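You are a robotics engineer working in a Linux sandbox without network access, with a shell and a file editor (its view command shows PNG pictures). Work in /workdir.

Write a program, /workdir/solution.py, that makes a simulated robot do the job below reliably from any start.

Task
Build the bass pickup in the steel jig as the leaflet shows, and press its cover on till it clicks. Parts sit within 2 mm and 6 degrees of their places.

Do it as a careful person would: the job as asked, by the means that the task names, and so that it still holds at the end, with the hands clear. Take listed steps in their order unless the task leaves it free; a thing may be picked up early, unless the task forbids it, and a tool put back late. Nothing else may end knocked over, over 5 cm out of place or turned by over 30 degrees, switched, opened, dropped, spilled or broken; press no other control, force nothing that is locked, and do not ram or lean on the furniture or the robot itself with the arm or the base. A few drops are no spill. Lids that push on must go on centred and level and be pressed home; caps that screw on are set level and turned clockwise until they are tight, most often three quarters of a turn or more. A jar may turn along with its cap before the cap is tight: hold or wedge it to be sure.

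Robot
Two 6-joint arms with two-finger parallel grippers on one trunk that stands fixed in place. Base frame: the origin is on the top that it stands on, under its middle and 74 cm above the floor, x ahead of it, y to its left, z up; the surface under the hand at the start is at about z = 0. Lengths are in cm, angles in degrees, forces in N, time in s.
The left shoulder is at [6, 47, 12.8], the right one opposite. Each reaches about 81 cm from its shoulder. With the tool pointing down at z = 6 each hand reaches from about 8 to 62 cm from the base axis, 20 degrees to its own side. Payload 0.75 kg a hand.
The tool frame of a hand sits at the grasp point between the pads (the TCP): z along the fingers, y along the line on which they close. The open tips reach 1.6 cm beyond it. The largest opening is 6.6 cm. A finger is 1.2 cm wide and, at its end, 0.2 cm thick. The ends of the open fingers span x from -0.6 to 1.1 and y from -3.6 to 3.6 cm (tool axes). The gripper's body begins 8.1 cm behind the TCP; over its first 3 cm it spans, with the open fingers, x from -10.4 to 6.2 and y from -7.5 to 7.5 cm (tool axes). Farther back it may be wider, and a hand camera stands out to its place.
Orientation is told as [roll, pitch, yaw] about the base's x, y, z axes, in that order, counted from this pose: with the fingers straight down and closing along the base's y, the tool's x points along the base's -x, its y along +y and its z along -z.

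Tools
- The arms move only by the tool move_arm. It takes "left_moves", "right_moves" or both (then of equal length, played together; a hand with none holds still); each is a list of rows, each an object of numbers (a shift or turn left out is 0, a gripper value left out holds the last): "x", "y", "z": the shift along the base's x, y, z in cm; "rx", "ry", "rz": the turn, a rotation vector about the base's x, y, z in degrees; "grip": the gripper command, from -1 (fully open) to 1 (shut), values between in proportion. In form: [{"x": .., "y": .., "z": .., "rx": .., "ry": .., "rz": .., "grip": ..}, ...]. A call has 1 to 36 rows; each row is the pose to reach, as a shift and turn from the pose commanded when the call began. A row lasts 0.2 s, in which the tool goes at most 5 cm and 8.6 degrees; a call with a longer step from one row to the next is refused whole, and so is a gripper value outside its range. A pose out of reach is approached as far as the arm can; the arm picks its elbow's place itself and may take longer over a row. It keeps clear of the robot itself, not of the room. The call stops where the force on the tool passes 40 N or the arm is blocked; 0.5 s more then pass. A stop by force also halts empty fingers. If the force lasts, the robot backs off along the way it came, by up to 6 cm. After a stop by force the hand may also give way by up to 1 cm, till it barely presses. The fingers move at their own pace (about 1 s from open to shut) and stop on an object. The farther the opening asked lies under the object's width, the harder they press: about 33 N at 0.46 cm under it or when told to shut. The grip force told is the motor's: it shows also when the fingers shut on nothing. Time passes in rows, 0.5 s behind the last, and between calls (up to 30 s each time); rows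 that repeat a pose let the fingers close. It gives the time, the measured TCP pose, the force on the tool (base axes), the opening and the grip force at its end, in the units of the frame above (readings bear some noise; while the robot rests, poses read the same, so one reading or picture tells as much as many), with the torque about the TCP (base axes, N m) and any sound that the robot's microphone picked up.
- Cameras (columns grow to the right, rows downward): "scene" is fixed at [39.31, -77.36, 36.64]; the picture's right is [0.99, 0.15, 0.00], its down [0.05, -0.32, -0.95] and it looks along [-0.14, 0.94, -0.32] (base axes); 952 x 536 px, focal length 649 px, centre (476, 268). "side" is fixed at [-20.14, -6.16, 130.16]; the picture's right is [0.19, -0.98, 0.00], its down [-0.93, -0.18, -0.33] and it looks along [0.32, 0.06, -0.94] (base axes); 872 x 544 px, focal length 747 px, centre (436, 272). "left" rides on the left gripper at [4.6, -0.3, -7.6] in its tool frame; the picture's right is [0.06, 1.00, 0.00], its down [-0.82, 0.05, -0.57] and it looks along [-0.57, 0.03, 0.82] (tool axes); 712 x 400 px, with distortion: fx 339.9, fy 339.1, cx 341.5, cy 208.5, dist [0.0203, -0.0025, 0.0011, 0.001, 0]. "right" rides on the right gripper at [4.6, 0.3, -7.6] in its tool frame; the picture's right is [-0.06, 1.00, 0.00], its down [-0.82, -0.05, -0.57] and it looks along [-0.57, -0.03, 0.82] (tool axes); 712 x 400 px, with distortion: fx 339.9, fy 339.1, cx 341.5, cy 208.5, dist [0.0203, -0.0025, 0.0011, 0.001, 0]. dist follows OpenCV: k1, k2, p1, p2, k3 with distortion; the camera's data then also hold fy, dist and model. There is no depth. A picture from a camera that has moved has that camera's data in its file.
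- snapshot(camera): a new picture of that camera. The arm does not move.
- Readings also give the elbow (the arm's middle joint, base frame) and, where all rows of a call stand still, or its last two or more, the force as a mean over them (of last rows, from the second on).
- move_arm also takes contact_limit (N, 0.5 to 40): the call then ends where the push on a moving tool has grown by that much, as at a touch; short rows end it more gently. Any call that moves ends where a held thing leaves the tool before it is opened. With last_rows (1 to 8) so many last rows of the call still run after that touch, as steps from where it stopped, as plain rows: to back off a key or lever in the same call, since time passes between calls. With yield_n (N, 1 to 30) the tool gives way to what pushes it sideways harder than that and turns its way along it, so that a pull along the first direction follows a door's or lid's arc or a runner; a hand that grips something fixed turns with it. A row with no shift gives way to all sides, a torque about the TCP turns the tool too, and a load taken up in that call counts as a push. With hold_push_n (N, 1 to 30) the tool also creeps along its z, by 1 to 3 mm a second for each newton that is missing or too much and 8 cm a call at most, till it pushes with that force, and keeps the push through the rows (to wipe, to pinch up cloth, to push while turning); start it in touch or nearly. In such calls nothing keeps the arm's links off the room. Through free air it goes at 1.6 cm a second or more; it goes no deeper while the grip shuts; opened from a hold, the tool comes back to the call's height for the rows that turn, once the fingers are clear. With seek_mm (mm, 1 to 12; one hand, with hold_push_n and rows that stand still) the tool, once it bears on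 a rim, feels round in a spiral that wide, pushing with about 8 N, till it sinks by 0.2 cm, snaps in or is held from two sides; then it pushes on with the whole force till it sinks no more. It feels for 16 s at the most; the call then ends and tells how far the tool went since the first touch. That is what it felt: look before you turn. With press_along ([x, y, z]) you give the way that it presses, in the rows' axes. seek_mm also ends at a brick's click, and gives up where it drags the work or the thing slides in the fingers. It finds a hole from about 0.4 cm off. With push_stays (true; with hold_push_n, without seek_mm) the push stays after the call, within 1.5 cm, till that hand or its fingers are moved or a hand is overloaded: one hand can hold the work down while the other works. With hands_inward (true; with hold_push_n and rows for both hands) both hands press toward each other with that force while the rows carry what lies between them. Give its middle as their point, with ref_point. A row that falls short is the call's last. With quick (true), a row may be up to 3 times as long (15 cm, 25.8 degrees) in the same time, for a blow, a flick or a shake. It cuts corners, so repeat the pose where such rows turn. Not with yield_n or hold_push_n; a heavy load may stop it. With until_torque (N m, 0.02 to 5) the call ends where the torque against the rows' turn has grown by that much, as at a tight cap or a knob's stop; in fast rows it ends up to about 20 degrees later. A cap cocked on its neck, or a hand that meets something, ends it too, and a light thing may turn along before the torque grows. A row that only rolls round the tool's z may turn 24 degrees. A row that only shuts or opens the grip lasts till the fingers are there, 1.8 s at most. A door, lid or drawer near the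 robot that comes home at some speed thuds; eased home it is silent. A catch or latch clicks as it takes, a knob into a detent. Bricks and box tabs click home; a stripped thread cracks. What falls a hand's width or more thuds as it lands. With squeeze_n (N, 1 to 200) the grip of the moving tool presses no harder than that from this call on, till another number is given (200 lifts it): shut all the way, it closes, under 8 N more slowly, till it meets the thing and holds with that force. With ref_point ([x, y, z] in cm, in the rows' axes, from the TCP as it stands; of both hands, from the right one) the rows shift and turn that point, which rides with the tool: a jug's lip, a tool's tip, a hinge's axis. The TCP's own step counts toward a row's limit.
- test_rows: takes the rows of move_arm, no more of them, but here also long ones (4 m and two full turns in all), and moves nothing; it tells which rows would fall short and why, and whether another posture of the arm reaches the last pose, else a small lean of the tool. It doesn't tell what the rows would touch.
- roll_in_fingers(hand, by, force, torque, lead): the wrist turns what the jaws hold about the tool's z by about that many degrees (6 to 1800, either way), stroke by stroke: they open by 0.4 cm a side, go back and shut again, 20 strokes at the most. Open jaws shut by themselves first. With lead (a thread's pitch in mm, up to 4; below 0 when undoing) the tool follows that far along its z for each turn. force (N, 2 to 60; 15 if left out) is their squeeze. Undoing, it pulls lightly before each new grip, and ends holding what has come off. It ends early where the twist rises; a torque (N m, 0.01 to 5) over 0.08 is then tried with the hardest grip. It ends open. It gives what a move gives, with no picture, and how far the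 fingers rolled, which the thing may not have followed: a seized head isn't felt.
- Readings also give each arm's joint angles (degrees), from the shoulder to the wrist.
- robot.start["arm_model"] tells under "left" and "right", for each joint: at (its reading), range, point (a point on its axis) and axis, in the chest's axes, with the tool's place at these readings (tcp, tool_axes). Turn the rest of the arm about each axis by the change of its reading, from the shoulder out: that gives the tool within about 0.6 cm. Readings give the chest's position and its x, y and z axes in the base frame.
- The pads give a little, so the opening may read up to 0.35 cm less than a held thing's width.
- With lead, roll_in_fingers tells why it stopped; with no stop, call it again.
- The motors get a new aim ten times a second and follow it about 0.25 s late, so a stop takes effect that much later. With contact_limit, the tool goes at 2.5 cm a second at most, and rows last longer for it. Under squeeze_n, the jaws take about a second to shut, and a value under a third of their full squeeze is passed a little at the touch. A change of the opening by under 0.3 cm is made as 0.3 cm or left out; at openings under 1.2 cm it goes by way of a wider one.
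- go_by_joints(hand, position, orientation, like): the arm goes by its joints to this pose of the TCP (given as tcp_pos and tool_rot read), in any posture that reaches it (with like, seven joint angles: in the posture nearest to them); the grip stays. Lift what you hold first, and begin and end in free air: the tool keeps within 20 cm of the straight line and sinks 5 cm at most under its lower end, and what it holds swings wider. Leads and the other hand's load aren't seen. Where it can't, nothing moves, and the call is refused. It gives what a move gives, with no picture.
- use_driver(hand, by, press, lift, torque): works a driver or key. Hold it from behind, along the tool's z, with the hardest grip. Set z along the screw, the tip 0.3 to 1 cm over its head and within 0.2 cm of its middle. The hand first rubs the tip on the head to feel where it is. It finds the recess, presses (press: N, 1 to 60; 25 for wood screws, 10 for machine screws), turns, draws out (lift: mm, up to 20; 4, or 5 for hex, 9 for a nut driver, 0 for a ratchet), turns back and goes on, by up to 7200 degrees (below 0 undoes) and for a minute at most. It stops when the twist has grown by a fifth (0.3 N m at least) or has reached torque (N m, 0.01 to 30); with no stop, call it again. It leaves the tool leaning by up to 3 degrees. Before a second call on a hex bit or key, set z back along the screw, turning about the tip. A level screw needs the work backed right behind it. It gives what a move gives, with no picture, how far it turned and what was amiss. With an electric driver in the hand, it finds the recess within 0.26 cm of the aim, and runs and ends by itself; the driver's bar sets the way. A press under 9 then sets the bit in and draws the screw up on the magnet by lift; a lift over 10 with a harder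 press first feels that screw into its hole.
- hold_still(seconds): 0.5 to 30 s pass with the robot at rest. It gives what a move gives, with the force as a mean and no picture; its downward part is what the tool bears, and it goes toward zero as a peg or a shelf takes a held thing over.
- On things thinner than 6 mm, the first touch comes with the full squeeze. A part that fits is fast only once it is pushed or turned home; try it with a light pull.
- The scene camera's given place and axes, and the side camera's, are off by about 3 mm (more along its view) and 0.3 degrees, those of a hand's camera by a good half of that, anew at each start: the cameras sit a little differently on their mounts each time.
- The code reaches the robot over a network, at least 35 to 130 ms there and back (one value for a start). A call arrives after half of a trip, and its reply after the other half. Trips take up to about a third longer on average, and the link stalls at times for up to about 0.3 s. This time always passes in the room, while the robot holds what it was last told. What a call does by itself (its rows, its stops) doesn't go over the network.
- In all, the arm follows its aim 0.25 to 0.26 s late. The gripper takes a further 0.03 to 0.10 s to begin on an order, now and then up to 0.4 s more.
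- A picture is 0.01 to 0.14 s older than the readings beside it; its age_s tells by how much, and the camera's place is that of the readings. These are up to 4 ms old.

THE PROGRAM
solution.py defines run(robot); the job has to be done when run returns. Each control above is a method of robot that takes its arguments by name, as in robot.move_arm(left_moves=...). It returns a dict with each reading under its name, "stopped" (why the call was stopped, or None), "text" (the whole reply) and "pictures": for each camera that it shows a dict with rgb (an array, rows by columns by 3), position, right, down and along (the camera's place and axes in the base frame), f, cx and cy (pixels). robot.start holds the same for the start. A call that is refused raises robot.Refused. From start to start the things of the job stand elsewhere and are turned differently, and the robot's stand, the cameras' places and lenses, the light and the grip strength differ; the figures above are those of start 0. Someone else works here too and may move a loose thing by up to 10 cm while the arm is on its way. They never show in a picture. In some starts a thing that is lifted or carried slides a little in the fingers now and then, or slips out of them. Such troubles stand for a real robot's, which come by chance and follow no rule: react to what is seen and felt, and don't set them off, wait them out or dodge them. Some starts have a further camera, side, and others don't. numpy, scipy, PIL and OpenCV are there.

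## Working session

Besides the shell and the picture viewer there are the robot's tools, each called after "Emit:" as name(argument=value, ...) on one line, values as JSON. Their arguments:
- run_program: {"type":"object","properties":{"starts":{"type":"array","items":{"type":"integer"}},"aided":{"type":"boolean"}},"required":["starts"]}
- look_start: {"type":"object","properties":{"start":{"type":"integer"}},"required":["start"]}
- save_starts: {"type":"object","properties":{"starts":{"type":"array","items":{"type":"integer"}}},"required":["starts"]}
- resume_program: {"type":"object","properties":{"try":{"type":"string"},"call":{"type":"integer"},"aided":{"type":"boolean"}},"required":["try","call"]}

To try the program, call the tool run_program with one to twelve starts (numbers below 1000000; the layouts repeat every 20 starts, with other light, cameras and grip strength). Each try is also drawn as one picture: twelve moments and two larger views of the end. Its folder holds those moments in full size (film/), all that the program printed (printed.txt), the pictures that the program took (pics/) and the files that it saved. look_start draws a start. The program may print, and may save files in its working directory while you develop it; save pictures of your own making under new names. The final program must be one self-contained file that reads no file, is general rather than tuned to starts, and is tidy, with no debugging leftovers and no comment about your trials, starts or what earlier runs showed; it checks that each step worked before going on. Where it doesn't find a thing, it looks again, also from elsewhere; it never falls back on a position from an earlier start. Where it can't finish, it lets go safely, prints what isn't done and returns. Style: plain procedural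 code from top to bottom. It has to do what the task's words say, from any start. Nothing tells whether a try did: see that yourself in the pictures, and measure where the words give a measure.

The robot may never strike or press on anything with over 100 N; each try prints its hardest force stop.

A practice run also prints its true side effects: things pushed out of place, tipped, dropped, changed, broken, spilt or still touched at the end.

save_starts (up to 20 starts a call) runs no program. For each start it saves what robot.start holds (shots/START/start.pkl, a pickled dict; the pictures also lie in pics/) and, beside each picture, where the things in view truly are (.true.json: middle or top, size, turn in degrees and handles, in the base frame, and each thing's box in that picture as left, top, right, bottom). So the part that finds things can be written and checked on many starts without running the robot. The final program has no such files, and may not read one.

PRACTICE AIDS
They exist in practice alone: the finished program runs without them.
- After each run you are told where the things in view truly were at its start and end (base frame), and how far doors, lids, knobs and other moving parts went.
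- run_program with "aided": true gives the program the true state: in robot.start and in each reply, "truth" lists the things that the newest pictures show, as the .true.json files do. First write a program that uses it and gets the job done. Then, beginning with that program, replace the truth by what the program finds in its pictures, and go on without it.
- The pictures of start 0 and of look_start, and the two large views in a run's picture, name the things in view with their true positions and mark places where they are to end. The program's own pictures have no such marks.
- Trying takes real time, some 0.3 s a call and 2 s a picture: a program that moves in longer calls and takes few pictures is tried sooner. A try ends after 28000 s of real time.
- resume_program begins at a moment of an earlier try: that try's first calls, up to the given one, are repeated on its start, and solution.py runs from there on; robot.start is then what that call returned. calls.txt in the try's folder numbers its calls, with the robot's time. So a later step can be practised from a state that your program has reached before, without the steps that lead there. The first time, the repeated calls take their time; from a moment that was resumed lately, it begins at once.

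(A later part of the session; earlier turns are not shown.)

```bash
cd /workdir; cat parts/p3_vision.py
```

```text
# ---------------------------------------------------------------- edge models
# An edge point is a row of position, direction, shade and side. Outlines run anticlockwise.
# The shade tells which side of the edge is darker, the side from where alone it shows.

INSIDE, OUTSIDE = 1, -1


def edge_line(start, end, count, shade=0, side=0):
    start, end = np.array(start, float), np.array(end, float)
    share = (np.arange(count)[:, None] + 0.5) / count
    return np.c_[start + (end - start) * share, np.tile([*unit(end - start), shade, side], (count, 1))]


def edge_sides(x, y, z, half_x, half_y, count, shade=0, side=0):
    return np.vstack([edge_line([x - sign * half_x, y - sign * half_y, z], [x + sign * half_x, y - sign * half_y, z],
                                count, shade, side) for sign in (1, -1)])


def edge_ends(x, y, z, half_x, half_y, count, shade=0, side=0):
    return np.vstack([edge_line([x + sign * half_x, y - sign * half_y, z], [x + sign * half_x, y + sign * half_y, z],
                                count, shade, side) for sign in (1, -1)])


def edge_rectangle(z, half_x, half_y, corner, spacing=0.45, shade=0, side=0):
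    return np.vstack([edge_sides(0, 0, z, half_x - corner, half_y, int(2 * half_x / spacing) + 2, shade, side),
                      edge_ends(0, 0, z, half_x, half_y - corner, int(2 * half_y / spacing) + 2, shade, side)])


def edge_circle(x, y, z, radius, count, shade=0, side=0):
    angle = np.arange(count) * 2 * np.pi / count
    return np.c_[x + radius * np.cos(angle), y + radius * np.sin(angle), np.full(count, z),
                 -np.sin(angle), np.cos(angle), np.tile([0, shade, side], (count, 1))]


def block(x, y, half_x, half_y, bottom, top):
    return [x - half_x, y - half_y, bottom, x + half_x, y + half_y, top]


def model(edges, blocks, slips=()):
    """A shape: its edges, the blocks that hide edges, and the shifts by which a fit of it may go astray."""
    return {"edges": np.vstack(edges), "blocks": np.array(blocks, float).reshape(-1, 6), "slips": slips}


def lengthwise(*steps):
    return shift(np.outer(steps, [1, -1]).ravel())


ROWS = (1.175, -1.175)
HOLES = (-2.7, -0.9, 0.9, 2.7)
PINS = (-4.05, 4.05)
FLOOR, DECK, LEDGE = 0.27, 0.65, 1.05
SIZE = {"jig": (14.4, 9.0, 2.0), "plate": (9.2, 4.6, LEDGE), "bar": (6.0, 1.2, 0.8), "coil": (9.0, 2.2, 1.3),
        "pole": (0.95, 0.95, 1.8), "lying pole": (1.8, 0.95, 0.95), "cover": (9.7, 5.1, 2.3)}
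MODELS = {
    "jig": model([edge_rectangle(2, 7.2, 4.49, 0.4, 0.6), edge_rectangle(2, 4.745, 2.447, 0.2, shade=INSIDE)],
                 [block(0, 0, 7.2, 4.5, 0, 1.7)]),
    "plate": model([edge_ends(0, 0, LEDGE, 4.6, 2.05, 12), edge_sides(0, 0, DECK, 3.2, 2.3, 18),
                    edge_ends(0, 0, LEDGE, 3.42, 2.05, 16, INSIDE), edge_ends(0, 0, DECK, 3.42, 2.05, 10, OUTSIDE, INSIDE),
                    edge_rectangle(0, 4.6, 2.3, 0.3, 0.9, side=OUTSIDE)]
                   + [edge_sides(x, 0, LEDGE, 0.35, 2.3, 4) for x in (-4.0, 4.0)]
                   + [edge_ends(0, y, DECK - 0.07, 3.035, 0.5, 4, INSIDE, INSIDE) for y in ROWS]
                   + [edge_ends(0, y, FLOOR, 3.035, 0.5, 4, OUTSIDE, INSIDE) for y in ROWS]
                   + [edge_sides(0, y, FLOOR, 2.8, 0.63, 10, OUTSIDE, INSIDE) for y in ROWS]
                   + [edge_sides(0, y, DECK, 2.8, 0.725, 10, INSIDE) for y in ROWS]
                   + [edge_circle(x, y, LEDGE, 0.15, 20, INSIDE, OUTSIDE) for x in PINS for y in ROWS],
                   [block(0, 0, 4.6, 2.3, 0, FLOOR), block(0, 0, 4.6, 0.44, 0, DECK)]
                   + [block(0, y, 4.6, 0.195, 0, DECK) for y in (-2.105, 2.105)]
                   + [block(x, 0, 0.59, 2.3, 0, LEDGE) for x in (-4.01, 4.01)]
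                   + [block(x, y, 0.15, 0.15, 0, 1.8) for x in PINS for y in ROWS], lengthwise(0.2, 0.6, 1.2)),
    "bar": model([edge_sides(0, 0, 0.8, 2.8, 0.6, 18), edge_ends(0, 0, 0.8, 3, 0.5, 7),
                  edge_rectangle(0, 3, 0.6, 0.1, side=OUTSIDE)], [block(0, 0, 3, 0.6, 0, 0.8)],
                 lengthwise(0.2, 0.4, 0.6, 0.8, 1.0, 1.2)),
    "coil": model([edge_sides(0, 0, 1.27, 3.9, 1.097, 20), edge_ends(0, 0, 1.27, 4.5, 0.55, 7),
                   edge_rectangle(0, 4.5, 1.1, 0.55, 0.9, side=OUTSIDE)]
                  + [edge_circle(x, 0, 1.3, 0.57, 14, INSIDE, OUTSIDE) for x in HOLES]
                  + [edge_circle(x, 0, 1.22, 0.49, 12, INSIDE, INSIDE) for x in HOLES]
                  + [edge_circle(x, 0, 1.3, 0.182, 8) for x in PINS],
                  [block(0, 0, 4.5, 1.1, 0, 1.2)], lengthwise(0.2, 0.4, 0.9, 1.8)),
    "pole": model([edge_circle(0, 0, 1.8, 0.41, 24)], [block(0, 0, 0.42, 0.42, 0, 1.8)]),
    "lying pole": model([np.zeros((36, 8))], [block(0, 0, 0.9, 0.475, 0, 0.95)]),
    "cover": model([edge_rectangle(2.3, 4.85, 2.55, 0.35), edge_rectangle(0, 4.85, 2.55, 0.35, 0.7, side=OUTSIDE)]
                   + [edge_circle(x, y, 2.3, 0.535, 12, INSIDE) for x in HOLES for y in ROWS],
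                   [block(0, 0, 4.85, 2.55, 0, 2.3)], lengthwise(0.2, 1.8)),
}
POLE_TOP = model([edge_circle(0, 0, 1.8, 0.41, 32), edge_circle(0, 0, 1.735, 0.475, 24, side=INSIDE)], [])
HELD_POLE = model([POLE_TOP["edges"], edge_circle(0, 0, 0.065, 0.475, 40, side=OUTSIDE)]
                  + [edge_line([0, y, 0.15], [0, y, 0.9], 4) for y in (-0.475, 0.475)], [])

# The corners of a fingertip and the ways in which the finger's edges run up from them, in the
# tool frame, for the finger on the +y side of a shut gripper.
TIP_FRONT, TIP_BACK = np.array([0.84, 0.0, 1.6]), np.array([-0.125, 0.0, 1.6])
UP_FRONT, UP_BACK = np.array([0.205, 0.416, -1.0]), np.array([-0.348, 0.093, -1.0])
TIP_THICKNESS = np.array([0.0, 0.296, 0.0])
PINCH = (TIP_FRONT + TIP_BACK) / 2


def on_finger(points, opening, side):
    return (np.asarray(points) + [0, opening / 2, 0]) * [1, side, 1]


def finger_model(opening):
    lines = ((TIP_FRONT + TIP_THICKNESS + 3 * UP_FRONT, TIP_FRONT + TIP_THICKNESS + 0.3 * UP_FRONT, 14),
             (0.85 * TIP_FRONT + 0.15 * TIP_BACK, 0.15 * TIP_FRONT + 0.85 * TIP_BACK, 8),
             (TIP_BACK + 0.3 * UP_BACK, TIP_BACK + 3 * UP_BACK, 14))
    return model([edge_line(*on_finger(ends, opening, side), count, side)
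                  for *ends, count in lines for side in (1, -1)], [])


def block_corners(box):
    return np.stack(grid(box[[0, 3]], box[[1, 4]], box[[2, 5]]), 1)


# ---------------------------------------------------------------- pictures

def picture_pose(picture):
    pose = shift(*picture["position"])
    left, _, right = np.linalg.svd(np.c_[picture["right"], picture["down"], picture["along"]])
    pose[:3, :3] = left @ right
    return pose


def project(view, points):
    """The pixels of points given in the camera's frame."""
    depth = np.maximum(points[..., 2], 0.3)
    x, y = points[..., 0] / depth, points[..., 1] / depth
    k1, k2, p1, p2, k3 = view["dist"]
    r = np.minimum(x * x + y * y, 3)
    grow = 1 + r * (k1 + r * (k2 + r * k3))
    return np.stack([x * grow + 2 * p1 * x * y + p2 * (r + 2 * x * x),
                     y * grow + p1 * (r + 2 * y * y) + 2 * p2 * x * y], -1) * view["focal"] + view["centre"]


def without(view, outlines, margin):
    """The view with the hulls of some point sets (in the camera's frame) masked out."""
    covered = np.zeros_like(view["free"])
    for points in outlines:
        cv2.fillConvexPoly(covered, cv2.convexHull(np.round(project(view, points)).astype(np.int32)), 1)
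    covered = cv2.dilate(covered, cv2.getStructuringElement(cv2.MORPH_ELLIPSE, (2 * margin + 1,) * 2))
    return dict(view, free=view["free"] & (1 - covered))


def make_view(hand, picture):
    opening, image = read_opening(hand), picture["rgb"].astype(np.float32)
    smooth = cv2.blur(image, (1, 3))
    view = {"hand": hand, "q": read_joints(hand), "opening": opening, "image": image, "cache": {},
            "grain": np.median(np.linalg.norm(smooth[:, 2:] - smooth[:, :-2], axis=2)),
            "focal": np.array([picture["f"], picture.get("fy", picture["f"])]),
            "centre": np.array([picture["cx"], picture["cy"]]), "dist": picture.get("dist", np.zeros(5)),
            "free": np.ones(picture["rgb"].shape[:2], np.uint8)}
    blade = [TIP_FRONT, TIP_BACK, TIP_FRONT + TIP_THICKNESS, TIP_FRONT + TIP_THICKNESS + 6 * UP_FRONT,
             TIP_BACK + 7 * UP_BACK, TIP_FRONT + 7 * UP_FRONT * [1, 0.22, 1]]
    carriage = [[2.8, 0.55, -4.5], [2.8, 3.2, -4.5], [2.0, 0.45, -3.6], [0.5, 0.6, -6.5], [0.5, 3.2, -6.5]]
    to_camera = invert(camera_mount(hand))
    return without(view, [apply(to_camera, on_finger(points, opening, side))
                          for points in (blade, carriage) for side in (1, -1)], 4)


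def look(hand):
    return make_view(hand, state["robot"].snapshot(camera=hand)["pictures"][hand])


def hidden(blocks, points, eye):
    """Which points lie behind one of the blocks, seen from the eye."""
    if not len(blocks):
        return np.zeros(len(points), bool)
    ray = eye - points
    ray = np.where(abs(ray) < 1e-9, 1e-9, ray)
    low, high = (blocks[:, None, :3] + 0.035 - points) / ray, (blocks[:, None, 3:] - 0.035 - points) / ray
    enter, leave = np.minimum(low, high).max(2), np.maximum(low, high).min(2)
    return ((leave > np.maximum(enter, 0)) & (enter < 1)).any(0)


def lying_outline(eye):
    """The flanks of a lying pole and the upper rims of its ends, seen from the eye."""
    facing = np.arctan2(eye[2] - 0.475, eye[1])
    edges = [edge_line(*([x, 0.46 * np.cos(angle), 0.475 + 0.46 * np.sin(angle)] for x in (-0.7, 0.7)), 9)
             for angle in (facing - 1.54, facing + 1.54)]
    angle = facing + np.linspace(-1.1, 1.1, 9)
    return np.vstack(edges + [np.c_[np.full(9, x), 0.44 * np.cos(angle), 0.475 + 0.44 * np.sin(angle),
                                    np.zeros(9), -np.sin(angle), np.cos(angle), np.zeros((9, 2))] for x in (-0.88, 0.88)])


def edges_in_view(view, shape, pose):
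    """The edge points of a shape that face the camera, with their pixels and directions there."""
    edges, eye = shape["edges"], invert(pose)[:3, 3]
    if shape is MODELS["lying pole"]:
        edges = lying_outline(eye)
    else:
        edges = edges[edges[:, 7] * np.cross(edges[:, 3:6], eye - edges[:, :3])[:, 2] >= 0]
        edges = edges[~hidden(shape["blocks"], edges[:, :3], eye)]
    pixels = project(view, apply(pose, edges[:, :3]))
    return edges, pixels, unit(project(view, apply(pose, edges[:, :3] + 0.01 * edges[:, 3:6])) - pixels)


def is_free(view, pixels):
    height, width = view["free"].shape
    x, y = np.moveaxis(np.round(pixels).astype(int), -1, 0)
    inside = (x > 2) & (x < width - 3) & (y > 2) & (y < height - 3)
    return inside & (view["free"][np.clip(y, 0, height - 1), np.clip(x, 0, width - 1)] > 0)


def measure_edges(view, shape, pose, reach):
    """Looks across each edge of a shape for the picture's edge: points, normals, offsets, contrasts."""
    edges, pixels, along = edges_in_view(view, shape, pose)
    keep = is_free(view, pixels)
    edges, pixels, along = edges[keep], pixels[keep], along[keep]
    normal = np.c_[-along[:, 1], along[:, 0]]
    if not len(edges):
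        return edges[:, :3], normal, np.zeros(0), np.zeros(0)
    steps = np.arange(-reach - 1.5, reach + 1.6, 0.5)
    profile = sum(cv2.remap(view["image"], ((pixels + side * along)[:, None] + steps[:, None] * normal[:, None])
                            .astype(np.float32), None, cv2.INTER_CUBIC, borderMode=cv2.BORDER_REPLICATE)
                  for side in (-1, 0, 1)) / 3
    change, steps = profile[:, 3:] - profile[:, :-3], (steps[3:] + steps[:-3]) / 2
    contrast = np.maximum(np.linalg.norm(change, axis=2) - 1.4 * view["grain"], 0) / (profile.mean((1, 2))[:, None] + 30)
    contrast[edges[:, 6:7] * change.sum(2) < 0] = 0
    middle = contrast[:, 1:-1]
    peaks = (middle >= contrast[:, :-2]) & (middle > contrast[:, 2:]) & (middle > 0.015)
    merit = peaks * np.sqrt(middle) * np.exp(-0.5 * (steps[1:-1] / (0.6 * reach)) ** 2)
    best, index = merit.argmax(1) + 1, np.arange(len(edges))
    before, at, after = (contrast[index, best + k] for k in (-1, 0, 1))
    offset = steps[best] + np.clip(0.25 * (before - after) / np.minimum(before - 2 * at + after, -1e-9), -0.5, 0.5)
    return edges[:, :3], normal, offset, np.where(merit.max(1) > 0, at, 0)


def fit(view, shape, pose, doubt, pivot=(0, 0, 0), reaches=(6, 4, 3, 2, 2)):
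    """Fits a shape's pose in the camera's frame to the picture's edges.

    doubt is the likely error of the given pose, as a twist about a pivot in the shape's frame. The result
    tells the pose, how many edge points were in view and which share of them the picture bears out.
    """
    expected, lever = pose, np.eye(6)
    lever[:3, 3:] = np.cross(np.eye(3), pivot).T
    prior = lever.T @ np.diag(1 / np.square(doubt)) @ lever
    for reach in reaches:
        points, normal, offset, contrast = measure_edges(view, shape, pose, reach)
        seen = apply(pose, points)
        pull = normal * view["focal"] / seen[:, 2:]
        pull = np.c_[pull, -(pull * seen[:, :2]).sum(1) / seen[:, 2]] @ pose[:3, :3]
        slope = np.c_[pull, np.cross(points, pull)]
        step, astray = np.zeros(6), to_twist(invert(expected) @ pose)
        for scale in (0.5 * reach, 0.3 * reach, max(0.2 * reach, 0.5)):
            weight = np.minimum(contrast / 0.15, 1) / (1 + ((offset - slope @ step) / scale) ** 2) ** 2
            knowledge = (slope.T * weight) @ slope + prior
            step = np.linalg.solve(knowledge, slope.T @ (weight * offset) - prior @ astray)
        pose = pose @ from_twist(step)
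    agree = np.minimum(contrast / 0.05, 1) * (abs(offset - slope @ step) < 0.8)
    return {"pose": pose, "count": len(points), "share": agree.sum() / max(len(points), 1), "knowledge": knowledge}


def edge_maps(view):
    """How near each pixel is to an edge, for eight directions of the edge."""
    if "edges" not in view["cache"]:
        image = cv2.GaussianBlur(view["image"], (0, 0), 1.0)
        dx, dy = cv2.Sobel(image, -1, 1, 0) / 8, cv2.Sobel(image, -1, 0, 1) / 8
        xx, xy, yy = (dx * dx).sum(2), (dx * dy).sum(2), (dy * dy).sum(2)
        contrast = np.sqrt(xx + yy) / (cv2.GaussianBlur(image.mean(2), (0, 0), 3) + 30)
        strength, angle = np.clip((contrast - 0.012) / 0.05, 0, 1), 0.5 * np.arctan2(2 * xy, xx - yy)
        view["cache"]["edges"] = np.array([
            cv2.GaussianBlur(cv2.dilate((strength * np.cos(angle - k * np.pi / 8) ** 8).astype(np.float32),
                                        np.ones((3, 3))), (0, 0), 1.2) for k in range(8)])
    return view["cache"]["edges"]


def slide(view, shape, poses, radius, count):
    """Slides each pose across the picture and returns the few that match its edges best."""
    maps, found = edge_maps(view), []
    steps = np.arange(-radius, radius + 1, 2)
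    offsets = np.stack(grid(steps, steps), 1)
    for pose in poses:
        _, pixels, along = edges_in_view(view, shape, pose)
        direction = np.round(np.arctan2(-along[:, 0], along[:, 1]) / (np.pi / 8)).astype(int) % 8
        moved = np.round(pixels[:, None] + offsets).astype(int)
        free = is_free(view, moved)
        moved *= free[..., None]
        score = (maps[direction[:, None], moved[..., 1], moved[..., 0]] * free).sum(0) / (free.sum(0) + 0.2 * len(pixels))
        score = score.astype(np.float32).reshape(len(steps), -1)
        peaks = np.flatnonzero(score == cv2.dilate(score, np.ones((5, 5))))
        for k in peaks[np.argsort(-score.ravel()[peaks])[:2]]:
            sideways = np.append(offsets[k] / view["focal"] * pose[2, 3], 0)
            found.append((score.ravel()[k], shift(*sideways) @ pose))
    return [pose for _, pose in sorted(found, key=lambda entry: -entry[0])[:count]]


def merit(match):
    return match["share"] * match["count"] / (match["count"] + 10)


def unslipped(view, shape, match, doubt, pivot=(0, 0, 0)):
    """A fit, or a clearly better one a little way off: a long shape's sides match wherever its ends are."""
    rivals = [fit(view, shape, match["pose"] @ slip, doubt, pivot, (4, 3, 2, 2)) for slip in shape["slips"]]
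    return max([match] + [rival for rival in rivals if merit(rival) > 1.05 * merit(match)], key=merit)


def locate(view, shape, poses, doubt, radius, count=4, pivot=(0, 0, 0)):
    """The best fit of a shape near any of some guessed poses."""
    fits = [fit(view, shape, pose, doubt, pivot, (4, 3, 2, 2)) for pose in slide(view, shape, poses, radius, count)]
    return unslipped(view, shape, max(fits, key=merit), doubt, pivot)


def track(view, shape, poses, doubt, radius, pivot=(0, 0, 0)):
    """The fit of a shape at the first pose, unless one farther off is clearly better."""
    near = fit(view, shape, poses[0], doubt, pivot)
    far = locate(view, shape, poses, doubt, radius, 3, pivot)
    return far if merit(far) > 1.1 * merit(near) else near
```

```bash
cd /workdir; cat parts/p4_finder.py
```

```text
# ---------------------------------------------------------------- finding things

CELL = 0.25
MAP_X, MAP_Y = np.arange(-6, 64, CELL), np.arange(-52, 52, CELL)
BOARD, RACK = 0.9, 1.6
LEAFLET_LEAN = 0.65
COLOUR = {"jig": "steel", "plate": "red", "cover": "pale", "coil": "dull", "bar": "dull"}
NEEDED = {"cover": 1, "plate": 1, "coil": 2, "bar": 2, "pole": 8}
HALF_TURN = turn(2, 180)


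def colours(view):
    """Masks of the kinds of surface in a view, judged against the table's green."""
    if "colours" not in view["cache"]:
        logs = np.log(cv2.GaussianBlur(view["image"], (0, 0), 1.0) + 6)
        tone = np.dstack([logs[..., 0] - logs[..., 1], logs[..., 2] - logs[..., 1], logs[..., 1]])
        table = (tone[..., 0] < -0.1) & (tone[..., 0] + tone[..., 1] < -0.27) & (view["free"] > 0)
        if table.sum() > 4000:
            arms[view["hand"]]["table tone"] = np.median(tone[table], 0)
        red, blue, light = np.moveaxis(tone - arms[view["hand"]]["table tone"], -1, 0)
        grey = (blue > 0.09) & (red > 0.1) & (red < 0.45)
        view["cache"]["colours"] = {
            "wood": (red > 0.42) & (red < 0.66) & (blue < 0.06) & (blue > -0.25),
            "red": (red > 0.72) & (blue > -0.27),
            "steel": grey & (light > -0.3),
            "polished": (abs(red - 0.27) < 0.11) & (blue > 0.04) & (light > -1),
            "dull": (grey & (light < 0.45)) | ((light < -0.9) & (red > 0.1)),
            "pale": (red > 0.17) & (red < 0.42) & (blue > -0.15) & (light > 0.1)}
    return view["cache"]["colours"]


def top_view(view, colour, height):
    """A map of a level plane: 1 where it shows that colour, -1 where another, 0 where it is not seen."""
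    x, y = grid(MAP_X, MAP_Y)
    seen = apply(invert(camera_pose(view)), np.c_[x, y, np.full(len(x), height)])
    pixels = project(view, seen)
    pixels[(seen[:, 2] < 3) | (np.linalg.norm(seen, axis=1) > 48)] = -9
    signs = ((colours(view)[colour] * 2.0 - 1) * view["free"]).astype(np.float32)
    return cv2.remap(signs, pixels.reshape(len(MAP_X), -1, 2).astype(np.float32), None, cv2.INTER_LINEAR)


def on_plane(view, pixels, height):
    """Where the rays through some pixels meet a level plane."""
    camera = camera_pose(view)
    matrix = np.array([[view["focal"][0], 0, view["centre"][0]], [0, view["focal"][1], view["centre"][1]], [0, 0, 1]])
    flat = cv2.undistortPoints(np.reshape(pixels, (-1, 1, 2)).astype(float), matrix, np.array(view["dist"], float))[:, 0]
    rays = np.c_[flat, np.ones(len(flat))] @ camera[:3, :3].T
    return camera[:3, 3] + rays * (height - camera[2, 3]) / np.minimum(rays[:, 2:], -1e-3)


def on_table(x, y):
    """Whether a place is clear of the leaflet and of the robot's own mast and feet."""
    foot, right, left = state["leaflet"]
    return (((x < foot - 0.5) | ((x < foot + 10) & ((y < right) | (y > left))))
            & (np.hypot(x, y) > 6.5) & (np.hypot(x - 6, abs(y) - 47) > 11.5))


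def rectangles(view, kind, count):
    """The places and headings at which a patch of a part's colour and outline shows best."""
    length, width, height = SIZE[kind]
    plane = top_view(view, COLOUR[kind], {"jig": 0, "bar": RACK}.get(kind, 0.6) + height)
    plane *= on_table(MAP_X[:, None], MAP_Y)
    rows, columns = np.nonzero(plane > 0.5)
    if len(rows) * CELL ** 2 < 0.3 * length * width:
        return []
    reach = int(length / 2 / CELL) + 10
    top, left = max(rows.min() - reach, 0), max(columns.min() - reach, 0)
    plane = plane[top:rows.max() + reach, left:columns.max() + reach]
    x, y = np.mgrid[-reach:reach + 1, -reach:reach + 1] * CELL
    yaws, scores = np.arange(0, 180, 7.5), []
    for angle in np.radians(yaws):
        beyond = np.maximum(abs(x * np.cos(angle) + y * np.sin(angle)) - length / 2,
                            abs(y * np.cos(angle) - x * np.sin(angle)) - width / 2)
        inside, around = beyond < 0, (beyond > 0.2) & (beyond < 0.8)
        kernel = 0.6 * inside / inside.sum() - 0.4 * around / around.sum()
        scores.append(cv2.filter2D(plane, -1, kernel.astype(np.float32), borderType=cv2.BORDER_CONSTANT))
    best, yaw = np.max(scores, 0), yaws[np.argmax(scores, 0)]
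    peaks = np.argwhere((best == cv2.dilate(best, np.ones((9, 9)))) & (best > 0.42))
    return [(MAP_X[top + i], MAP_Y[left + j], yaw[i, j]) for i, j in sorted(peaks, key=lambda at: -best[tuple(at)])[:count]]


def resting_poses(kind, x, y, yaw):
    """The ways in which a part may lie there: flat, or tipped over the edge of a board."""
    flat = {"jig": (0,), "bar": (0, BOARD, RACK)}.get(kind, (0, BOARD))
    tips = {"jig": (), "bar": (), "coil": (-30, -14, 14, 30)}.get(kind, (-13, 13))
    middle = SIZE[kind][2] / 2
    return [shift(x, y, z + middle) @ lean @ turn(2, yaw + twist) @ shift(z=-middle)
            for z, lean in [(z, np.eye(4)) for z in flat] + [(0.8, turn(axis, tip)) for axis in (0, 1) for tip in tips]
            for twist in (-4, 0, 4)]


def spread_of(view, kind, match):
    """How far a fitted pose may be off: by the fit itself and, the farther away, by the arm's errors."""
    eye = invert(match["pose"])[:3, 3]
    spread = np.linalg.inv(match["knowledge"]) + np.diag([0.02 + 0.0003 * eye @ eye] * 3 + [0.0001 * eye @ eye] * 3) ** 2
    if "pole" in kind:
        sight = unit(eye - [0, 0, SIZE[kind][2]])
        spread[:3, :3] += 0.4 * np.outer(sight, sight)
    return spread


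def colour_agrees(view, kind, pose):
    """Whether a part's top has its colour at this pose, and what lies around it has not."""
    length, width, height = SIZE[kind]
    inside = edge_rectangle(DECK if kind == "plate" else height, length / 2 - 0.3, width / 2 - 0.3, 0.2)
    around = edge_rectangle(height, length / 2 + 0.8, width / 2 + 0.8, 0.2)
    shares = []
    for points in (inside, around):
        pixels = project(view, apply(pose, points[:, :3]))
        x, y = np.round(pixels[is_free(view, pixels)]).astype(int).T
        shares.append(colours(view)[COLOUR[kind]][y, x].sum() / max(len(x), 1))
    return shares[0] > 0.75 and shares[1] < 0.45


def ground(point, margin=0):
    """The height of the table or of a board at a place, or within a margin of it."""
    near = [np.all(abs(invert(pose) @ [*point[:2], 0, 1])[:2] < half + margin) for pose, half in state["boards"]]
    return BOARD if any(near) else 0


def spot_parts(view, kind):
    """The fits of all parts of a kind that show clearly in a view."""
    to_camera, found = invert(camera_pose(view)), []
    for x, y, yaw in rectangles(view, kind, 4 if COLOUR[kind] == "dull" else 2):
        poses = [to_camera @ pose for pose in resting_poses(kind, x, y, yaw)]
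        radius = int(np.clip(550 / poses[0][2, 3], 14, 44))
        lean = 0.01 if kind == "bar" else 0.25
        match = locate(view, MODELS[kind], poses, [1, 1, 0.8, lean, lean, 0.2], radius, 6, (0, 0, SIZE[kind][2]))
        if match["share"] > (0.72 if kind == "bar" else 0.62) and match["count"] > 0.35 * len(MODELS[kind]["edges"]) \
                and colour_agrees(view, kind, match["pose"]):
            found.append(match)
    return found


def spot_poles(view, level=None):
    """The kinds and fits of the poles in a view: patches of polished steel, round if one stands, oblong if it lies."""
    to_camera, found = invert(camera_pose(view)), []
    mask = cv2.morphologyEx(colours(view)["polished"] * view["free"], cv2.MORPH_OPEN, np.ones((3, 3)))
    _, labels, stats, middles = cv2.connectedComponentsWithStats(mask)
    cut_off = labels[cv2.erode(view["free"], np.ones((5, 5)), borderValue=0) == 0]
    for label in np.setdiff1d(np.flatnonzero((stats[:, 4] > 30) & (stats[:, 4] < 4000)), cut_off):
        rows, columns = np.nonzero(labels == label)
        fullness = len(rows) / (4 * np.pi * np.sqrt(np.linalg.det(np.cov(rows, columns) + np.eye(2) / 12)))
        light = view["image"][rows, columns].mean(1)
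        glints = np.percentile(light, 90) > 1.3 * np.median(light)
        for kind, top, (shortest, longest) in (("pole", 1.8, (0.33, 0.6)), ("lying pole", 0.7, (0.8, 1.25))):
            base = ground(on_plane(view, middles[label], top + BOARD / 2)[0]) if level is None else level
            points = on_plane(view, np.c_[columns, rows], base + top)[:, :2]
            spreads, axes = np.linalg.eigh(np.cov(points.T))
            narrow, wide = 2 * np.sqrt(abs(spreads))
            if fullness > 0.925 and 0.3 < narrow < 0.57 and shortest < wide < longest and (glints or kind == "pole"):
                yaw = 0 if kind == "pole" else np.degrees(np.arctan2(axes[1, 1], axes[0, 1]))
                found.append((kind, {"pose": to_camera @ shift(*points.mean(0), base) @ turn(2, yaw), "share": fullness,
                                     "count": len(rows), "knowledge": np.diag([30.0, 30, 30, 100, 100, 20]) ** 2}))
    return found


def middle_of(thing):
    return (thing["pose"] @ [0, 0, SIZE[thing["kind"]][2] / 2, 1])[:3]


def covers(thing, point, margin):
    """Whether a point lies over a thing's outline."""
    local = invert(thing["pose"]) @ [*point[:2], middle_of(thing)[2], 1]
    return np.all(abs(local[:2]) < np.array(SIZE[thing["kind"]][:2]) / 2 + margin)


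def forget(thing):
    state["things"] = [other for other in state["things"] if other is not thing]


def loose(kind):
    """The known loose parts of a kind, standing or lying."""
    return [thing for thing in state["things"] if thing["kind"].split()[-1] == kind.split()[-1]]


def update(thing, pose, spread):
    """Merges a new measurement into what is known of a thing, or starts afresh if the two disagree."""
    if pose[:3, 0] @ thing["pose"][:3, 0] < 0:
        flip = np.diag([-1.0, -1, 1] * 2)
        pose, spread = pose @ HALF_TURN, flip @ spread @ flip
    change = to_twist(invert(thing["pose"]) @ pose)
    weight = np.linalg.inv(thing["spread"] + spread)
    gain = thing["spread"] @ weight
    if change @ weight @ change < 30:
        pose = thing["pose"] @ from_twist(gain @ change)
        spread = (np.eye(6) - gain) @ thing["spread"] + np.diag([0.04] * 3 + [0.004] * 3) ** 2
    thing.update(pose=pose, spread=spread)
    for twin in loose(thing["kind"]):
        if twin is not thing and covers(thing, middle_of(twin), 0.1):
            forget(twin)


def missing(kind):
    return NEEDED[kind] - sum(built == kind for built, _ in state["built"])


def notice(views, skip=None):
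    """Adds the loose parts that show in some views to the list of things."""
    jig = {"kind": "jig", "pose": jig_pose()}
    for view, sought in ((view, sought) for sought in NEEDED if missing(sought) for view in views):
        for kind, match in spot_poles(view) if sought == "pole" else [(sought, match) for match in spot_parts(view, sought)]:
            new = {"kind": kind, "pose": camera_pose(view) @ match["pose"], "spread": spread_of(view, kind, match),
                   "merit": merit(match)}
            middle = middle_of(new)
            if not -0.8 < middle[2] - SIZE[kind][2] / 2 < ground(middle, 3) + 1.6 \
                    or not on_table(*middle[:2]) or covers(jig, middle, 0.2) \
                    or any(covers(thing, middle, 0) for thing in state["things"]
                           if sought not in thing["kind"] and SIZE[thing["kind"]][0] > SIZE[kind][0]):
                continue
            old = next((thing for thing in loose(kind) if covers(thing, middle, 0.6)), None)
            if old is None or (old is not skip and old["kind"] != kind):
                forget(old)
                state["things"].append(new)
            elif old is not skip and new["merit"] > 0.8 * old["merit"]:
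                update(old, new["pose"], new["spread"])
                old["merit"] = max(old["merit"], new["merit"])


def map_table(views):
    """Finds the two boards and the foot of the leaflet that leans behind the jig."""
    square = np.ones((5, 5), np.uint8)
    paper = sum(cv2.morphologyEx(((top_view(view, "steel", 0) > 0.5) | (top_view(view, "pale", 0) > 0.5)).astype(np.uint8),
                                 cv2.MORPH_OPEN, square) for view in views) > 0
    paper[MAP_X < state["jig"][0] + 8] = False
    rows = np.flatnonzero(paper[:, abs(MAP_Y - state["jig"][1]) < 9].sum(1) * CELL > 8)
    if len(rows):
        edge = MAP_Y[paper[rows[0]:rows[0] + 8].any(0) & (abs(MAP_Y - state["jig"][1]) < 32)]
        state["leaflet"] = MAP_X[rows[0]] - CELL, edge.min() - 0.5, edge.max() + 0.5
    planes = np.array([top_view(view, "wood", BOARD) for view in views])
    wood = ((planes > 0.5).sum(0) > 0.4 * (planes != 0).sum(0)) & (MAP_X < state["leaflet"][0])[:, None]
    wood = cv2.morphologyEx(cv2.morphologyEx(wood.astype(np.uint8), cv2.MORPH_OPEN, square), cv2.MORPH_CLOSE, square)
    state["boards"] = []
    for side in (1, -1):
        rows, columns = np.nonzero(wood * ((MAP_Y - state["jig"][1]) * side > 0))
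        if len(rows) * CELL ** 2 > 50:
            middle, size, yaw = cv2.minAreaRect(np.c_[MAP_X[rows], MAP_Y[columns]].astype(np.float32))
            state["boards"].append((shift(*middle) @ turn(2, yaw), np.array(size) / 2 + CELL / 2))


def weight_of(match, length, angle):
    spread = np.linalg.inv(match["knowledge"]) + np.diag([length] * 3 + [angle] * 3) ** 2
    return np.linalg.cholesky(np.linalg.inv(spread)).T


def sight_fingers(views):
    """Measures how the camera sits on the hand, from the fingers' outline against the brightest of some views."""
    hand, image = views[0]["hand"], np.max([view["image"] for view in views], 0)
    view = dict(views[0], image=image, free=np.ones_like(views[0]["free"]))
    match = max((fit(view, finger_model(view["opening"]), guess @ invert(arms[hand]["mount"]),
                     [0.3, 0.3, 0.4, 0.005, 0.005, 0.005], reaches=(14, 10, 6, 4, 3, 2, 2))
                 for guess in shift(*grid([-0.3, 0, 0.3], [-0.25, 0, 0.25]))), key=merit)
    if match["share"] > 0.75:
        arms[hand]["finger sightings"] = [(match["pose"], weight_of(match, 0.012, 0.01))]
        arms[hand]["errors"][14:] = to_twist(invert(match["pose"] @ arms[hand]["mount"]))


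def sight_jig(view):
    """Looks for the empty jig in a view and, if it shows, improves the calibration with it."""
    for match in sorted(spot_parts(view, "jig"), key=merit)[-1:]:
        pose = camera_pose(view) @ match["pose"]
        if abs(pose[2, 3]) > 3 or tilt(pose) > 12:
            return False
        if "jig" not in state:
            state["jig"] = np.array([pose[0, 3], pose[1, 3], heading(pose) % 180])
        if np.linalg.norm(pose[:2, 3] - state["jig"][:2]) > 7:
            return False
        if pose[:3, 0] @ jig_pose()[:3, 0] < 0:
            match = fit(view, MODELS["jig"], match["pose"] @ HALF_TURN, [1, 1, 1, 0.2, 0.2, 0.2], reaches=(2, 2))
        arms[view["hand"]]["jig sightings"].append((view["q"], match["pose"], weight_of(match, 0.03, 0.002)))
        calibrate()
        return True
    return False
```

```bash
cd /workdir; cat parts/p5_planning.py parts/p6_survey.py
```

```text
# ---------------------------------------------------------------- planning

GRIP_DEPTH = {"plate": 0.45, "bar": 0.36, "coil": 0.4, "pole": 0.55, "lying pole": 0.72, "cover": 0.9}
GRIP_SPOTS = {"plate": {-4.0: 0, 4.0: 0.5}, "bar": {0.0: 0, -0.8: 0.8, 0.8: 0.8},
              "coil": {-1.0: 0, 0.5: 0.2, -2.5: 0.5, 2.5: 0.9}, "pole": {0.0: 0},
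              "lying pole": {0.0: 0, -0.3: 0.2, 0.3: 0.2, -0.55: 0.5, 0.55: 0.5},
              "cover": {-3.2: 0, -1.0: 1.0, 1.0: 1.2, 3.2: 1.2}}
GAP_TO_TAKE, GAP_TO_LET_GO = 1.1, 0.5
STANDING_PITCH = 36
PITCHES = {"pole": [*range(-32, 33, 8), 36, 40], "lying pole": [-24, -12, 0, 12, 24, STANDING_PITCH]}
DETOUR = 4
POCKET_FLOOR = 1.75


def work_pose():
    """The frame of the work: the jig's, but for how the base plate sits in the play of its pocket."""
    return jig_pose() @ state["offset"]


def seat_of(kind, number):
    """Where a part belongs, in the frame of the work."""
    x, y, z = {"plate": (0, 0, 0), "bar": (0, ROWS[number % 2], FLOOR), "coil": (0, ROWS[number % 2], LEDGE + 0.1),
               "pole": (HOLES[number % 4], ROWS[number // 4], LEDGE), "cover": (0, 0, 0.25)}[kind]
    return shift(x, y, POCKET_FLOOR + z)


def gripper_points(opening):
    """Points on the fingers, and on the rest of the gripper, in the tool frame."""
    up, across, outer, side = grid([0, 0.4, 0.8, 1.3, 2, 3, 4.5], [0, 0.5, 1], [0, 1], [1, -1])
    fingers = np.c_[(1 - across) * (TIP_BACK[0] - 0.42 * up) + across * (TIP_FRONT[0] + 0.2 * up),
                    side * (opening / 2 + outer * (0.22 + 0.42 * up)), 1.6 - up]
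    corners = ((2.9, opening / 2 + 3.2, -4), (-2.5, opening / 2 + 3.2, -4), (3, 7.5, -8.1), (-4.3, 7.5, -8.1),
               (-7, 5, -8.6), (-10.5, 4, -9.1), (-11.4, 4, -11.8), (5.3, 2.5, -7.4), (6.2, 2.5, -8.7))
    return fingers, np.array([(x, y, z) for x, half, z in corners for y in np.linspace(-half, half, int(half) + 1)])


def obstacles(skip=None):
    """Everything on the table but one thing, as poses with boxes."""
    boxes = [(pose, block(0, 0, *half - 0.25, -1, BOARD)) for pose, half in state["boards"]]
    if "jig" in state:
        boxes.append((jig_pose(), block(0, 0, 7.2, 4.5, -1, 2)))
    posed = [(thing["kind"], thing["pose"]) for thing in state["things"] if thing is not skip]
    for kind, pose in posed + [(kind, work_pose() @ seat_of(kind, number)) for kind, number in state["built"]]:
        boxes += [(pose, box) for box in MODELS[kind]["blocks"]]
    return boxes


def before_leaflet(points):
    return (state["leaflet"][0] + LEAFLET_LEAN * points[..., 2] - points[..., 0]) / np.hypot(1, LEAFLET_LEAN)


def room_at(points, skip=None, reach=2):
    """How far points are from the things on the table, as far as that is within reach."""
    beside = np.maximum(state["leaflet"][1] - points[..., 1], points[..., 1] - state["leaflet"][2])
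    room = np.minimum(np.maximum(before_leaflet(points), beside) - 0.5, np.hypot(points[..., 0], points[..., 1]) - 5.5)
    low, high = points.reshape(-1, 3).min(0), points.reshape(-1, 3).max(0)
    for pose, box in obstacles(skip):
        corners = apply(pose, block_corners(np.array(box)))
        if np.all(corners.min(0) < high + reach) and np.all(corners.max(0) > low - reach):
            local = apply(invert(pose), points)
            room = np.minimum(room, np.maximum(box[:3] - local, local - box[3:]).max(-1))
    return room


def room_around(tools, opening, skip=None):
    """How much free room the gripper has at each of some poses."""
    fingers, rest = gripper_points(opening)
    points = apply(tools, np.vstack([fingers, rest]))
    room = np.minimum(points[..., 2], room_at(points, skip))
    return np.minimum(room[..., :len(fingers)].min(-1), room[..., len(fingers):].min(-1) - 0.7)


def room_at_foot(hand, q, opening):
    """How far the gripper stays from the zone round its arm's foot that the robot keeps clear."""
    room, folded = np.full(len(q), np.inf), q[:, 2] > 132
    points = apply(forward(hand, q[folded]), np.vstack(gripper_points(opening)))
    radius, height = np.hypot(points[..., 0] - 6, points[..., 1] - 47 * SIDE[hand]), points[..., 2]
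    room[folded] = np.minimum(np.maximum(radius - 10.8, height - 8.4), np.maximum(radius - 4.3, height - 15)).min(-1)
    return room


def posture_cost(hand, tools, opening=WIDEST):
    """Grows as the arm nears its limits at a pose or just above it, and is endless beyond them."""
    cost = 0
    for lift in (0, 2.5):
        q = joints_for(hand, shift(z=lift) @ tools)
        room = (np.minimum(q - JOINT_LOW, JOINT_HIGH - q) / [2.5, 8, 28, 20, 8, 10])
        at_foot = (room_at_foot(hand, q * (room.min(-1, keepdims=True) > 0), opening) + 0.3) / 2.2
        strain = (np.clip(1 - np.c_[room, at_foot], 0, 1) ** 2) @ [1, 1, 1, 1, 1, 1, 4]
        cost = cost + np.where((room.min(-1) > 0) & (at_foot > 0), strain, np.inf)
        for refused in arms[hand]["refused"]:
            cost = cost + 3 * np.exp(-np.square((q - refused) / [8, 10, 10, 20, 12, 30]).sum(-1))
    return cost


def crowding_cost(room):
    return np.where(room > 0.06, np.clip(1 - room / 0.7, 0, 1) ** 2 * 2, np.inf)


def spins(kind):
    return np.arange(0, 360, 15 if kind == "pole" else 180)


def grasp_pose(kind, spin, spot, pitch, roll):
    """The tool's pose in the frame of the part that it pinches."""
    height = (SIZE[kind][2] - GRIP_DEPTH[kind]
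              + 0.35 * (abs(np.sin(np.radians(pitch))) - SIZE[kind][1] * abs(np.sin(np.radians(roll)))))
    return turn(2, spin) @ shift(spot, 0, height) @ turn(0, roll) @ turn(1, pitch) @ TOOL_DOWN @ shift(*-PINCH)


def plan_placing(hand, kind, grasp, seat):
    """The cost of the best way to bring a held part to its seat, and the turn of the part about the seat for it."""
    spin, lean = grid(spins(kind), [0] if kind == "pole" else [0, 2.5, 5])
    level = shift(*-seat[:3, 3]) @ seat
    turns = invert(level) @ turn(1, lean) @ level @ turn(2, spin)
    tools = seat @ turns @ grasp
    room = room_around(shift(z=0.7) @ tools, SIZE[kind][1] + GAP_TO_LET_GO)
    cost = posture_cost(hand, tools) + 0.3 * crowding_cost(room) + (lean / 3.5) ** 2
    if kind == "pole":
        cost += 0.4 * (tools[:, :3, 1] @ seat[:3, 0]) ** 2
    return cost.min(), turns[cost.argmin()]


def ways_to_hold(kind, seat):
    """For each hand, spot and pitch: the cost of holding a part so, and that of bringing it to its seat so."""
    ways = {}
    for hand in SIDE:
        for spot, cost in GRIP_SPOTS[kind].items():
            for pitch in PITCHES.get(kind, range(-32, 33, 8)):
                holding = cost + ((pitch - (8 if kind == "pole" else 2)) / 26) ** 2
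                if kind != "lying pole":
                    ways[hand, spot, pitch] = holding, plan_placing(hand, kind, grasp_pose(kind, 0, spot, pitch, 0), seat)[0]
                elif pitch != STANDING_PITCH or spot == 0:
                    ways[hand, spot, pitch] = -1.5 if pitch == STANDING_PITCH else holding, 0
    return ways


def plan_grasp(thing, seat, keep=None):
    """The best hand, grasp and opening for taking a thing. A kept plan is left only for a much better one.

    A grasp that does not get the part to its seat costs the detour of putting it down and taking it anew.
    """
    kind, plans = thing["kind"], []
    ways = ways_to_hold(kind, seat)
    detour = min(placing for _, placing in ways.values()) + DETOUR
    openings = np.minimum(SIZE[kind][1] + np.array([GAP_TO_TAKE, 0.6, 0]), WIDEST)
    for hand in SIDE:
        options = np.array([(*way[1:], holding + min(placing, detour)) for way, (holding, placing) in ways.items() if way[0] == hand])
        spin, option, roll = grid(spins(kind), np.arange(len(options)), [0] if "pole" in kind else np.arange(-20, 21, 5))
        spot, pitch, cost = options[option].T
        grasps = grasp_pose(kind, spin, spot, pitch, roll)
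        tools = thing["pose"] @ grasps
        wide, narrow, shut = (room_around(tools, opening, thing) for opening in openings)
        crowding = np.array([crowding_cost(np.minimum(wide, shut)), crowding_cost(np.minimum(narrow, shut)) + 1.5])
        cost = (cost + (roll / 6.5) ** 2 + crowding.min(0) + posture_cost(hand, tools, openings[0])
                + 0.4 * (hand != state["working"]) + 0.5 * (tools[:, 1, 3] * SIDE[hand] < -20))
        if keep and keep[0] == hand:
            cost -= 0.8 * np.exp(-(np.linalg.norm(to_twist(invert(keep[1]) @ tools)[:, 3:], axis=1) / 0.25) ** 2)
        best = cost.argmin()
        plans.append((cost[best], hand, grasps[best], openings[crowding[:, best].argmin()]))
    cost, *plan = min(plans, key=lambda plan: plan[0])
    if not np.isfinite(cost):
        raise Trouble("neither hand can take the %s where it lies" % kind)
    return plan


def holding_cost(kind, hand, tools):
    """The cost of having a hand at each of some poses by a part on the table."""
    cost = np.where(tools[:, 1, 3] * SIDE[hand] > -18, posture_cost(hand, tools), np.inf)
    near = np.isfinite(cost)
    if near.any():
        cost[near] += crowding_cost(room_around(shift(z=0.3) @ tools[near], SIZE[kind][1] + GAP_TO_TAKE) - 0.3)
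    return cost


def clear_place(hand, kind, grasp, later=None):
    """The best pose on the bare table for a held part, if it is to be taken again with a later hand and grasp."""
    x, y, yaw = grid(np.arange(9, 50, 2.0), np.arange(-40, 44, 2.0), np.arange(0, 360, 30))
    poses, here = shift(x, y) @ turn(2, yaw), tool_now(hand)
    underside = np.stack(grid(np.linspace(-0.5, 0.5, 7), [-0.5, 0, 0.5], [0]), 1) * SIZE[kind]
    room = room_at(apply(poses, underside), reach=99).min(-1)
    cost = np.clip(1 - room / 4, 0, 1) + np.hypot(x - here[0, 3], y - here[1, 3]) / 30
    poses, cost = (values[on_table(x, y) & (room > 1.3)] for values in (poses, cost))
    cost += holding_cost(kind, hand, poses @ grasp)
    poses, cost = (values[np.isfinite(cost)] for values in (poses, cost))
    if not len(cost):
        raise Trouble("there is no room to put the %s down" % kind)
    if later:
        cost += np.min([holding_cost(kind, later[0], poses @ spin @ later[1]) for spin in turn(2, [0, 180])], 0).clip(0, 12)
    return poses[cost.argmin()]


def raised(tools, points):
    """The poses lifted until the gripper and its load pass over the table's things and clear of the leaflet."""
    tops = [apply(pose, block_corners(np.array(box)))[:, 2].max() for pose, box in obstacles()]
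    points = apply(tools, points)
    lift = np.maximum(max(tops + [3.4]) + 1 - points[..., 2],
                      (1.2 - before_leaflet(points)) * np.hypot(1, LEAFLET_LEAN) / LEAFLET_LEAN)
    return shift(z=np.clip(lift.max(-1), 0, 22)) @ tools


def within_limits(q):
    return np.clip(q, JOINT_LOW, JOINT_HIGH)


def travel(hand, goal, opening=None, load=None):
    """Lifts the tool, takes it across by its joints and lowers it to a pose."""
    points = np.vstack(gripper_points(max(opening or 0, read_opening(hand))) + (() if load is None else (load,)))
    start = tool_now(hand)
    ends = within_limits(joints_for(hand, raised(np.array([start, goal]), points)))
    length = np.linalg.norm(to_twist(invert(start) @ goal)[:3])
    count = int(max(length / 3.8, abs(ends[1] - ends[0]).max() / 6)) + 2
    across = raised(tool_pose(hand, np.linspace(*ends, count + 1)), points)
    rise, sink = ([shift(*(high - low)[:3, 3] * share) @ low for share in (0.15, 0.5, 0.85) if high[2, 3] > low[2, 3] + 0.5]
                  for low, high in ((start, across[0]), (goal, across[-1])))
    follow(hand, within_limits(joints_for(hand, np.array(rise + list(across) + sink[::-1] + [goal]))), opening, learn=0.3)


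def viewpoint(x, y, z, pitch, yaw=0):
    return shift(x, y, z) @ turn(2, yaw) @ turn(1, pitch) @ TOOL_DOWN


def park(hand):
    travel(hand, viewpoint(20, 41 * SIDE[hand], 22, 20))


def take_turn(hand):
    """Makes room for one hand by parking the other."""
    if state["working"] != hand:
        park(state["working"])
    state["working"] = hand


# ---------------------------------------------------------------- looking around

LANES = {"left": (36, 23, 10), "right": (-30, -18, -6)}


def sweep(hand, rows, aside=0):
    """Takes pictures of one side of the table from some rows of viewpoints."""
    take_turn(hand)
    views, lanes = [], LANES[hand]
    for x in rows:
        for y in lanes:
            travel(hand, viewpoint(x, y + aside * SIDE[hand], 20, 30 if x < 20 else 25), WIDEST)
            views.append(look(hand))
        lanes = lanes[::-1]
    return views


def looking_at(x, y, z, distance, pitch, yaw):
    """The tool's pose at which its camera has a point at some distance, just over the fingertips in its picture."""
    return viewpoint(x, y, z, pitch, yaw) @ shift(0.34 * distance - 4.6, 0, 7.6 - 0.94 * distance)


def study_jig(hand):
    """Looks at the jig from several sides, which tells the errors of this arm."""
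    take_turn(hand)
    pitch, swing, x, y = grid([-20, -5, 10, 25], [0, -20, 20], [-2, 0, 2], [-3, 0, 3])
    for yaw, distance, liked in ((0, 21, 25), (90, 17, 10), (130, 20, -5), (-90, 17, -5), (-45, 19, 10)):
        tools = looking_at(state["jig"][0] + x, state["jig"][1] + y, 2, distance, pitch, yaw * SIDE[hand] + swing)
        cost = (posture_cost(hand, tools) + ((pitch - liked) / 25) ** 2 + (swing / 30) ** 2 + (np.hypot(x, y) / 4) ** 2
                + np.where(room_around(tools, WIDEST) > 2.5, 0, np.inf))
        if np.isfinite(cost.min()):
            travel(hand, tools[cost.argmin()], WIDEST)
            sight_jig(look(hand))
    if len(arms[hand]["jig sightings"]) < 2 or not arms[hand]["finger sightings"]:
        raise Trouble("the %s camera cannot make out the jig and its own fingers" % hand)


def survey():
    """Finds the jig, calibrates both arms on it and maps the table."""
    for hand in SIDE:
        first = make_view(hand, state["robot"].start["pictures"][hand])
        park(hand)
        sight_fingers([first, look(hand)])
    views = []
    for aside in (0, -6):
        for hand in SIDE:
            views += sweep(hand, (14 - aside, 30), aside)
            sight_fingers(views[-6:])
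            for view in views[-6:]:
                sight_jig(view)
        if "jig" in state:
            break
    else:
        raise Trouble("the jig is nowhere to be seen")
    map_table(views)
    for hand in ("right", "left"):
        take_turn(hand)
        if state["leaflet"][0] > 44:
            views += sweep(hand, (min(state["leaflet"][0] - 8, 46),))
        study_jig(hand)
    map_table(views)
    notice(views)


def look_at(x, y, height):
    """Looks down on a place from as nearly over it as a hand gets."""
    pitch, yaw, back, aside = grid([25, 10, -5], [0, -35, 35], [0, -4, -8, 4], [0, -4, 4])
    tools = shift(x + back, y + aside) @ turn(2, yaw) @ viewpoint(-0.45 * (25 - pitch) - 2, 0, height, pitch)
    cost = (((25 - pitch) / 25) ** 2 + (yaw / 70) ** 2 + (back / 5) ** 2 + (aside / 5) ** 2
            + np.where(room_around(tools, WIDEST) > 2, 0, np.inf))
    costs = {hand: cost + posture_cost(hand, tools) + 1.5 * (hand != state["working"])
             + np.where(tools[:, 1, 3] * SIDE[hand] > -22, 0, np.inf) for hand in SIDE}
    hand = min(costs, key=lambda hand: costs[hand].min())
    if not np.isfinite(costs[hand].min()):
        return []
    take_turn(hand)
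    travel(hand, tools[costs[hand].argmin()], WIDEST)
    return [look(hand)]


def look_about(point):
    """Looks for things that have come to lie near a place."""
    notice([view for aside in (-6, 6) for view in look_at(point[0], point[1] + aside, 16)])


def search(kind, attempt):
    """Looks over the table again, from new places, until another part of this kind shows."""
    known, side = len(loose(kind)), -1 if kind in ("pole", "cover") else 1
    rows = np.arange(12 + 4 * (attempt % 3), min(state["leaflet"][0] + 3, 56), 12)
    for lane in (1, 2, 3, 0, -1, -2, -3):
        for x in rows:
            notice(look_at(x, state["jig"][1] + side * (11 * lane + 4 * (attempt % 3 - 1)), 15))
            if len(loose(kind)) > known:
                return
        rows = rows[::-1]
```

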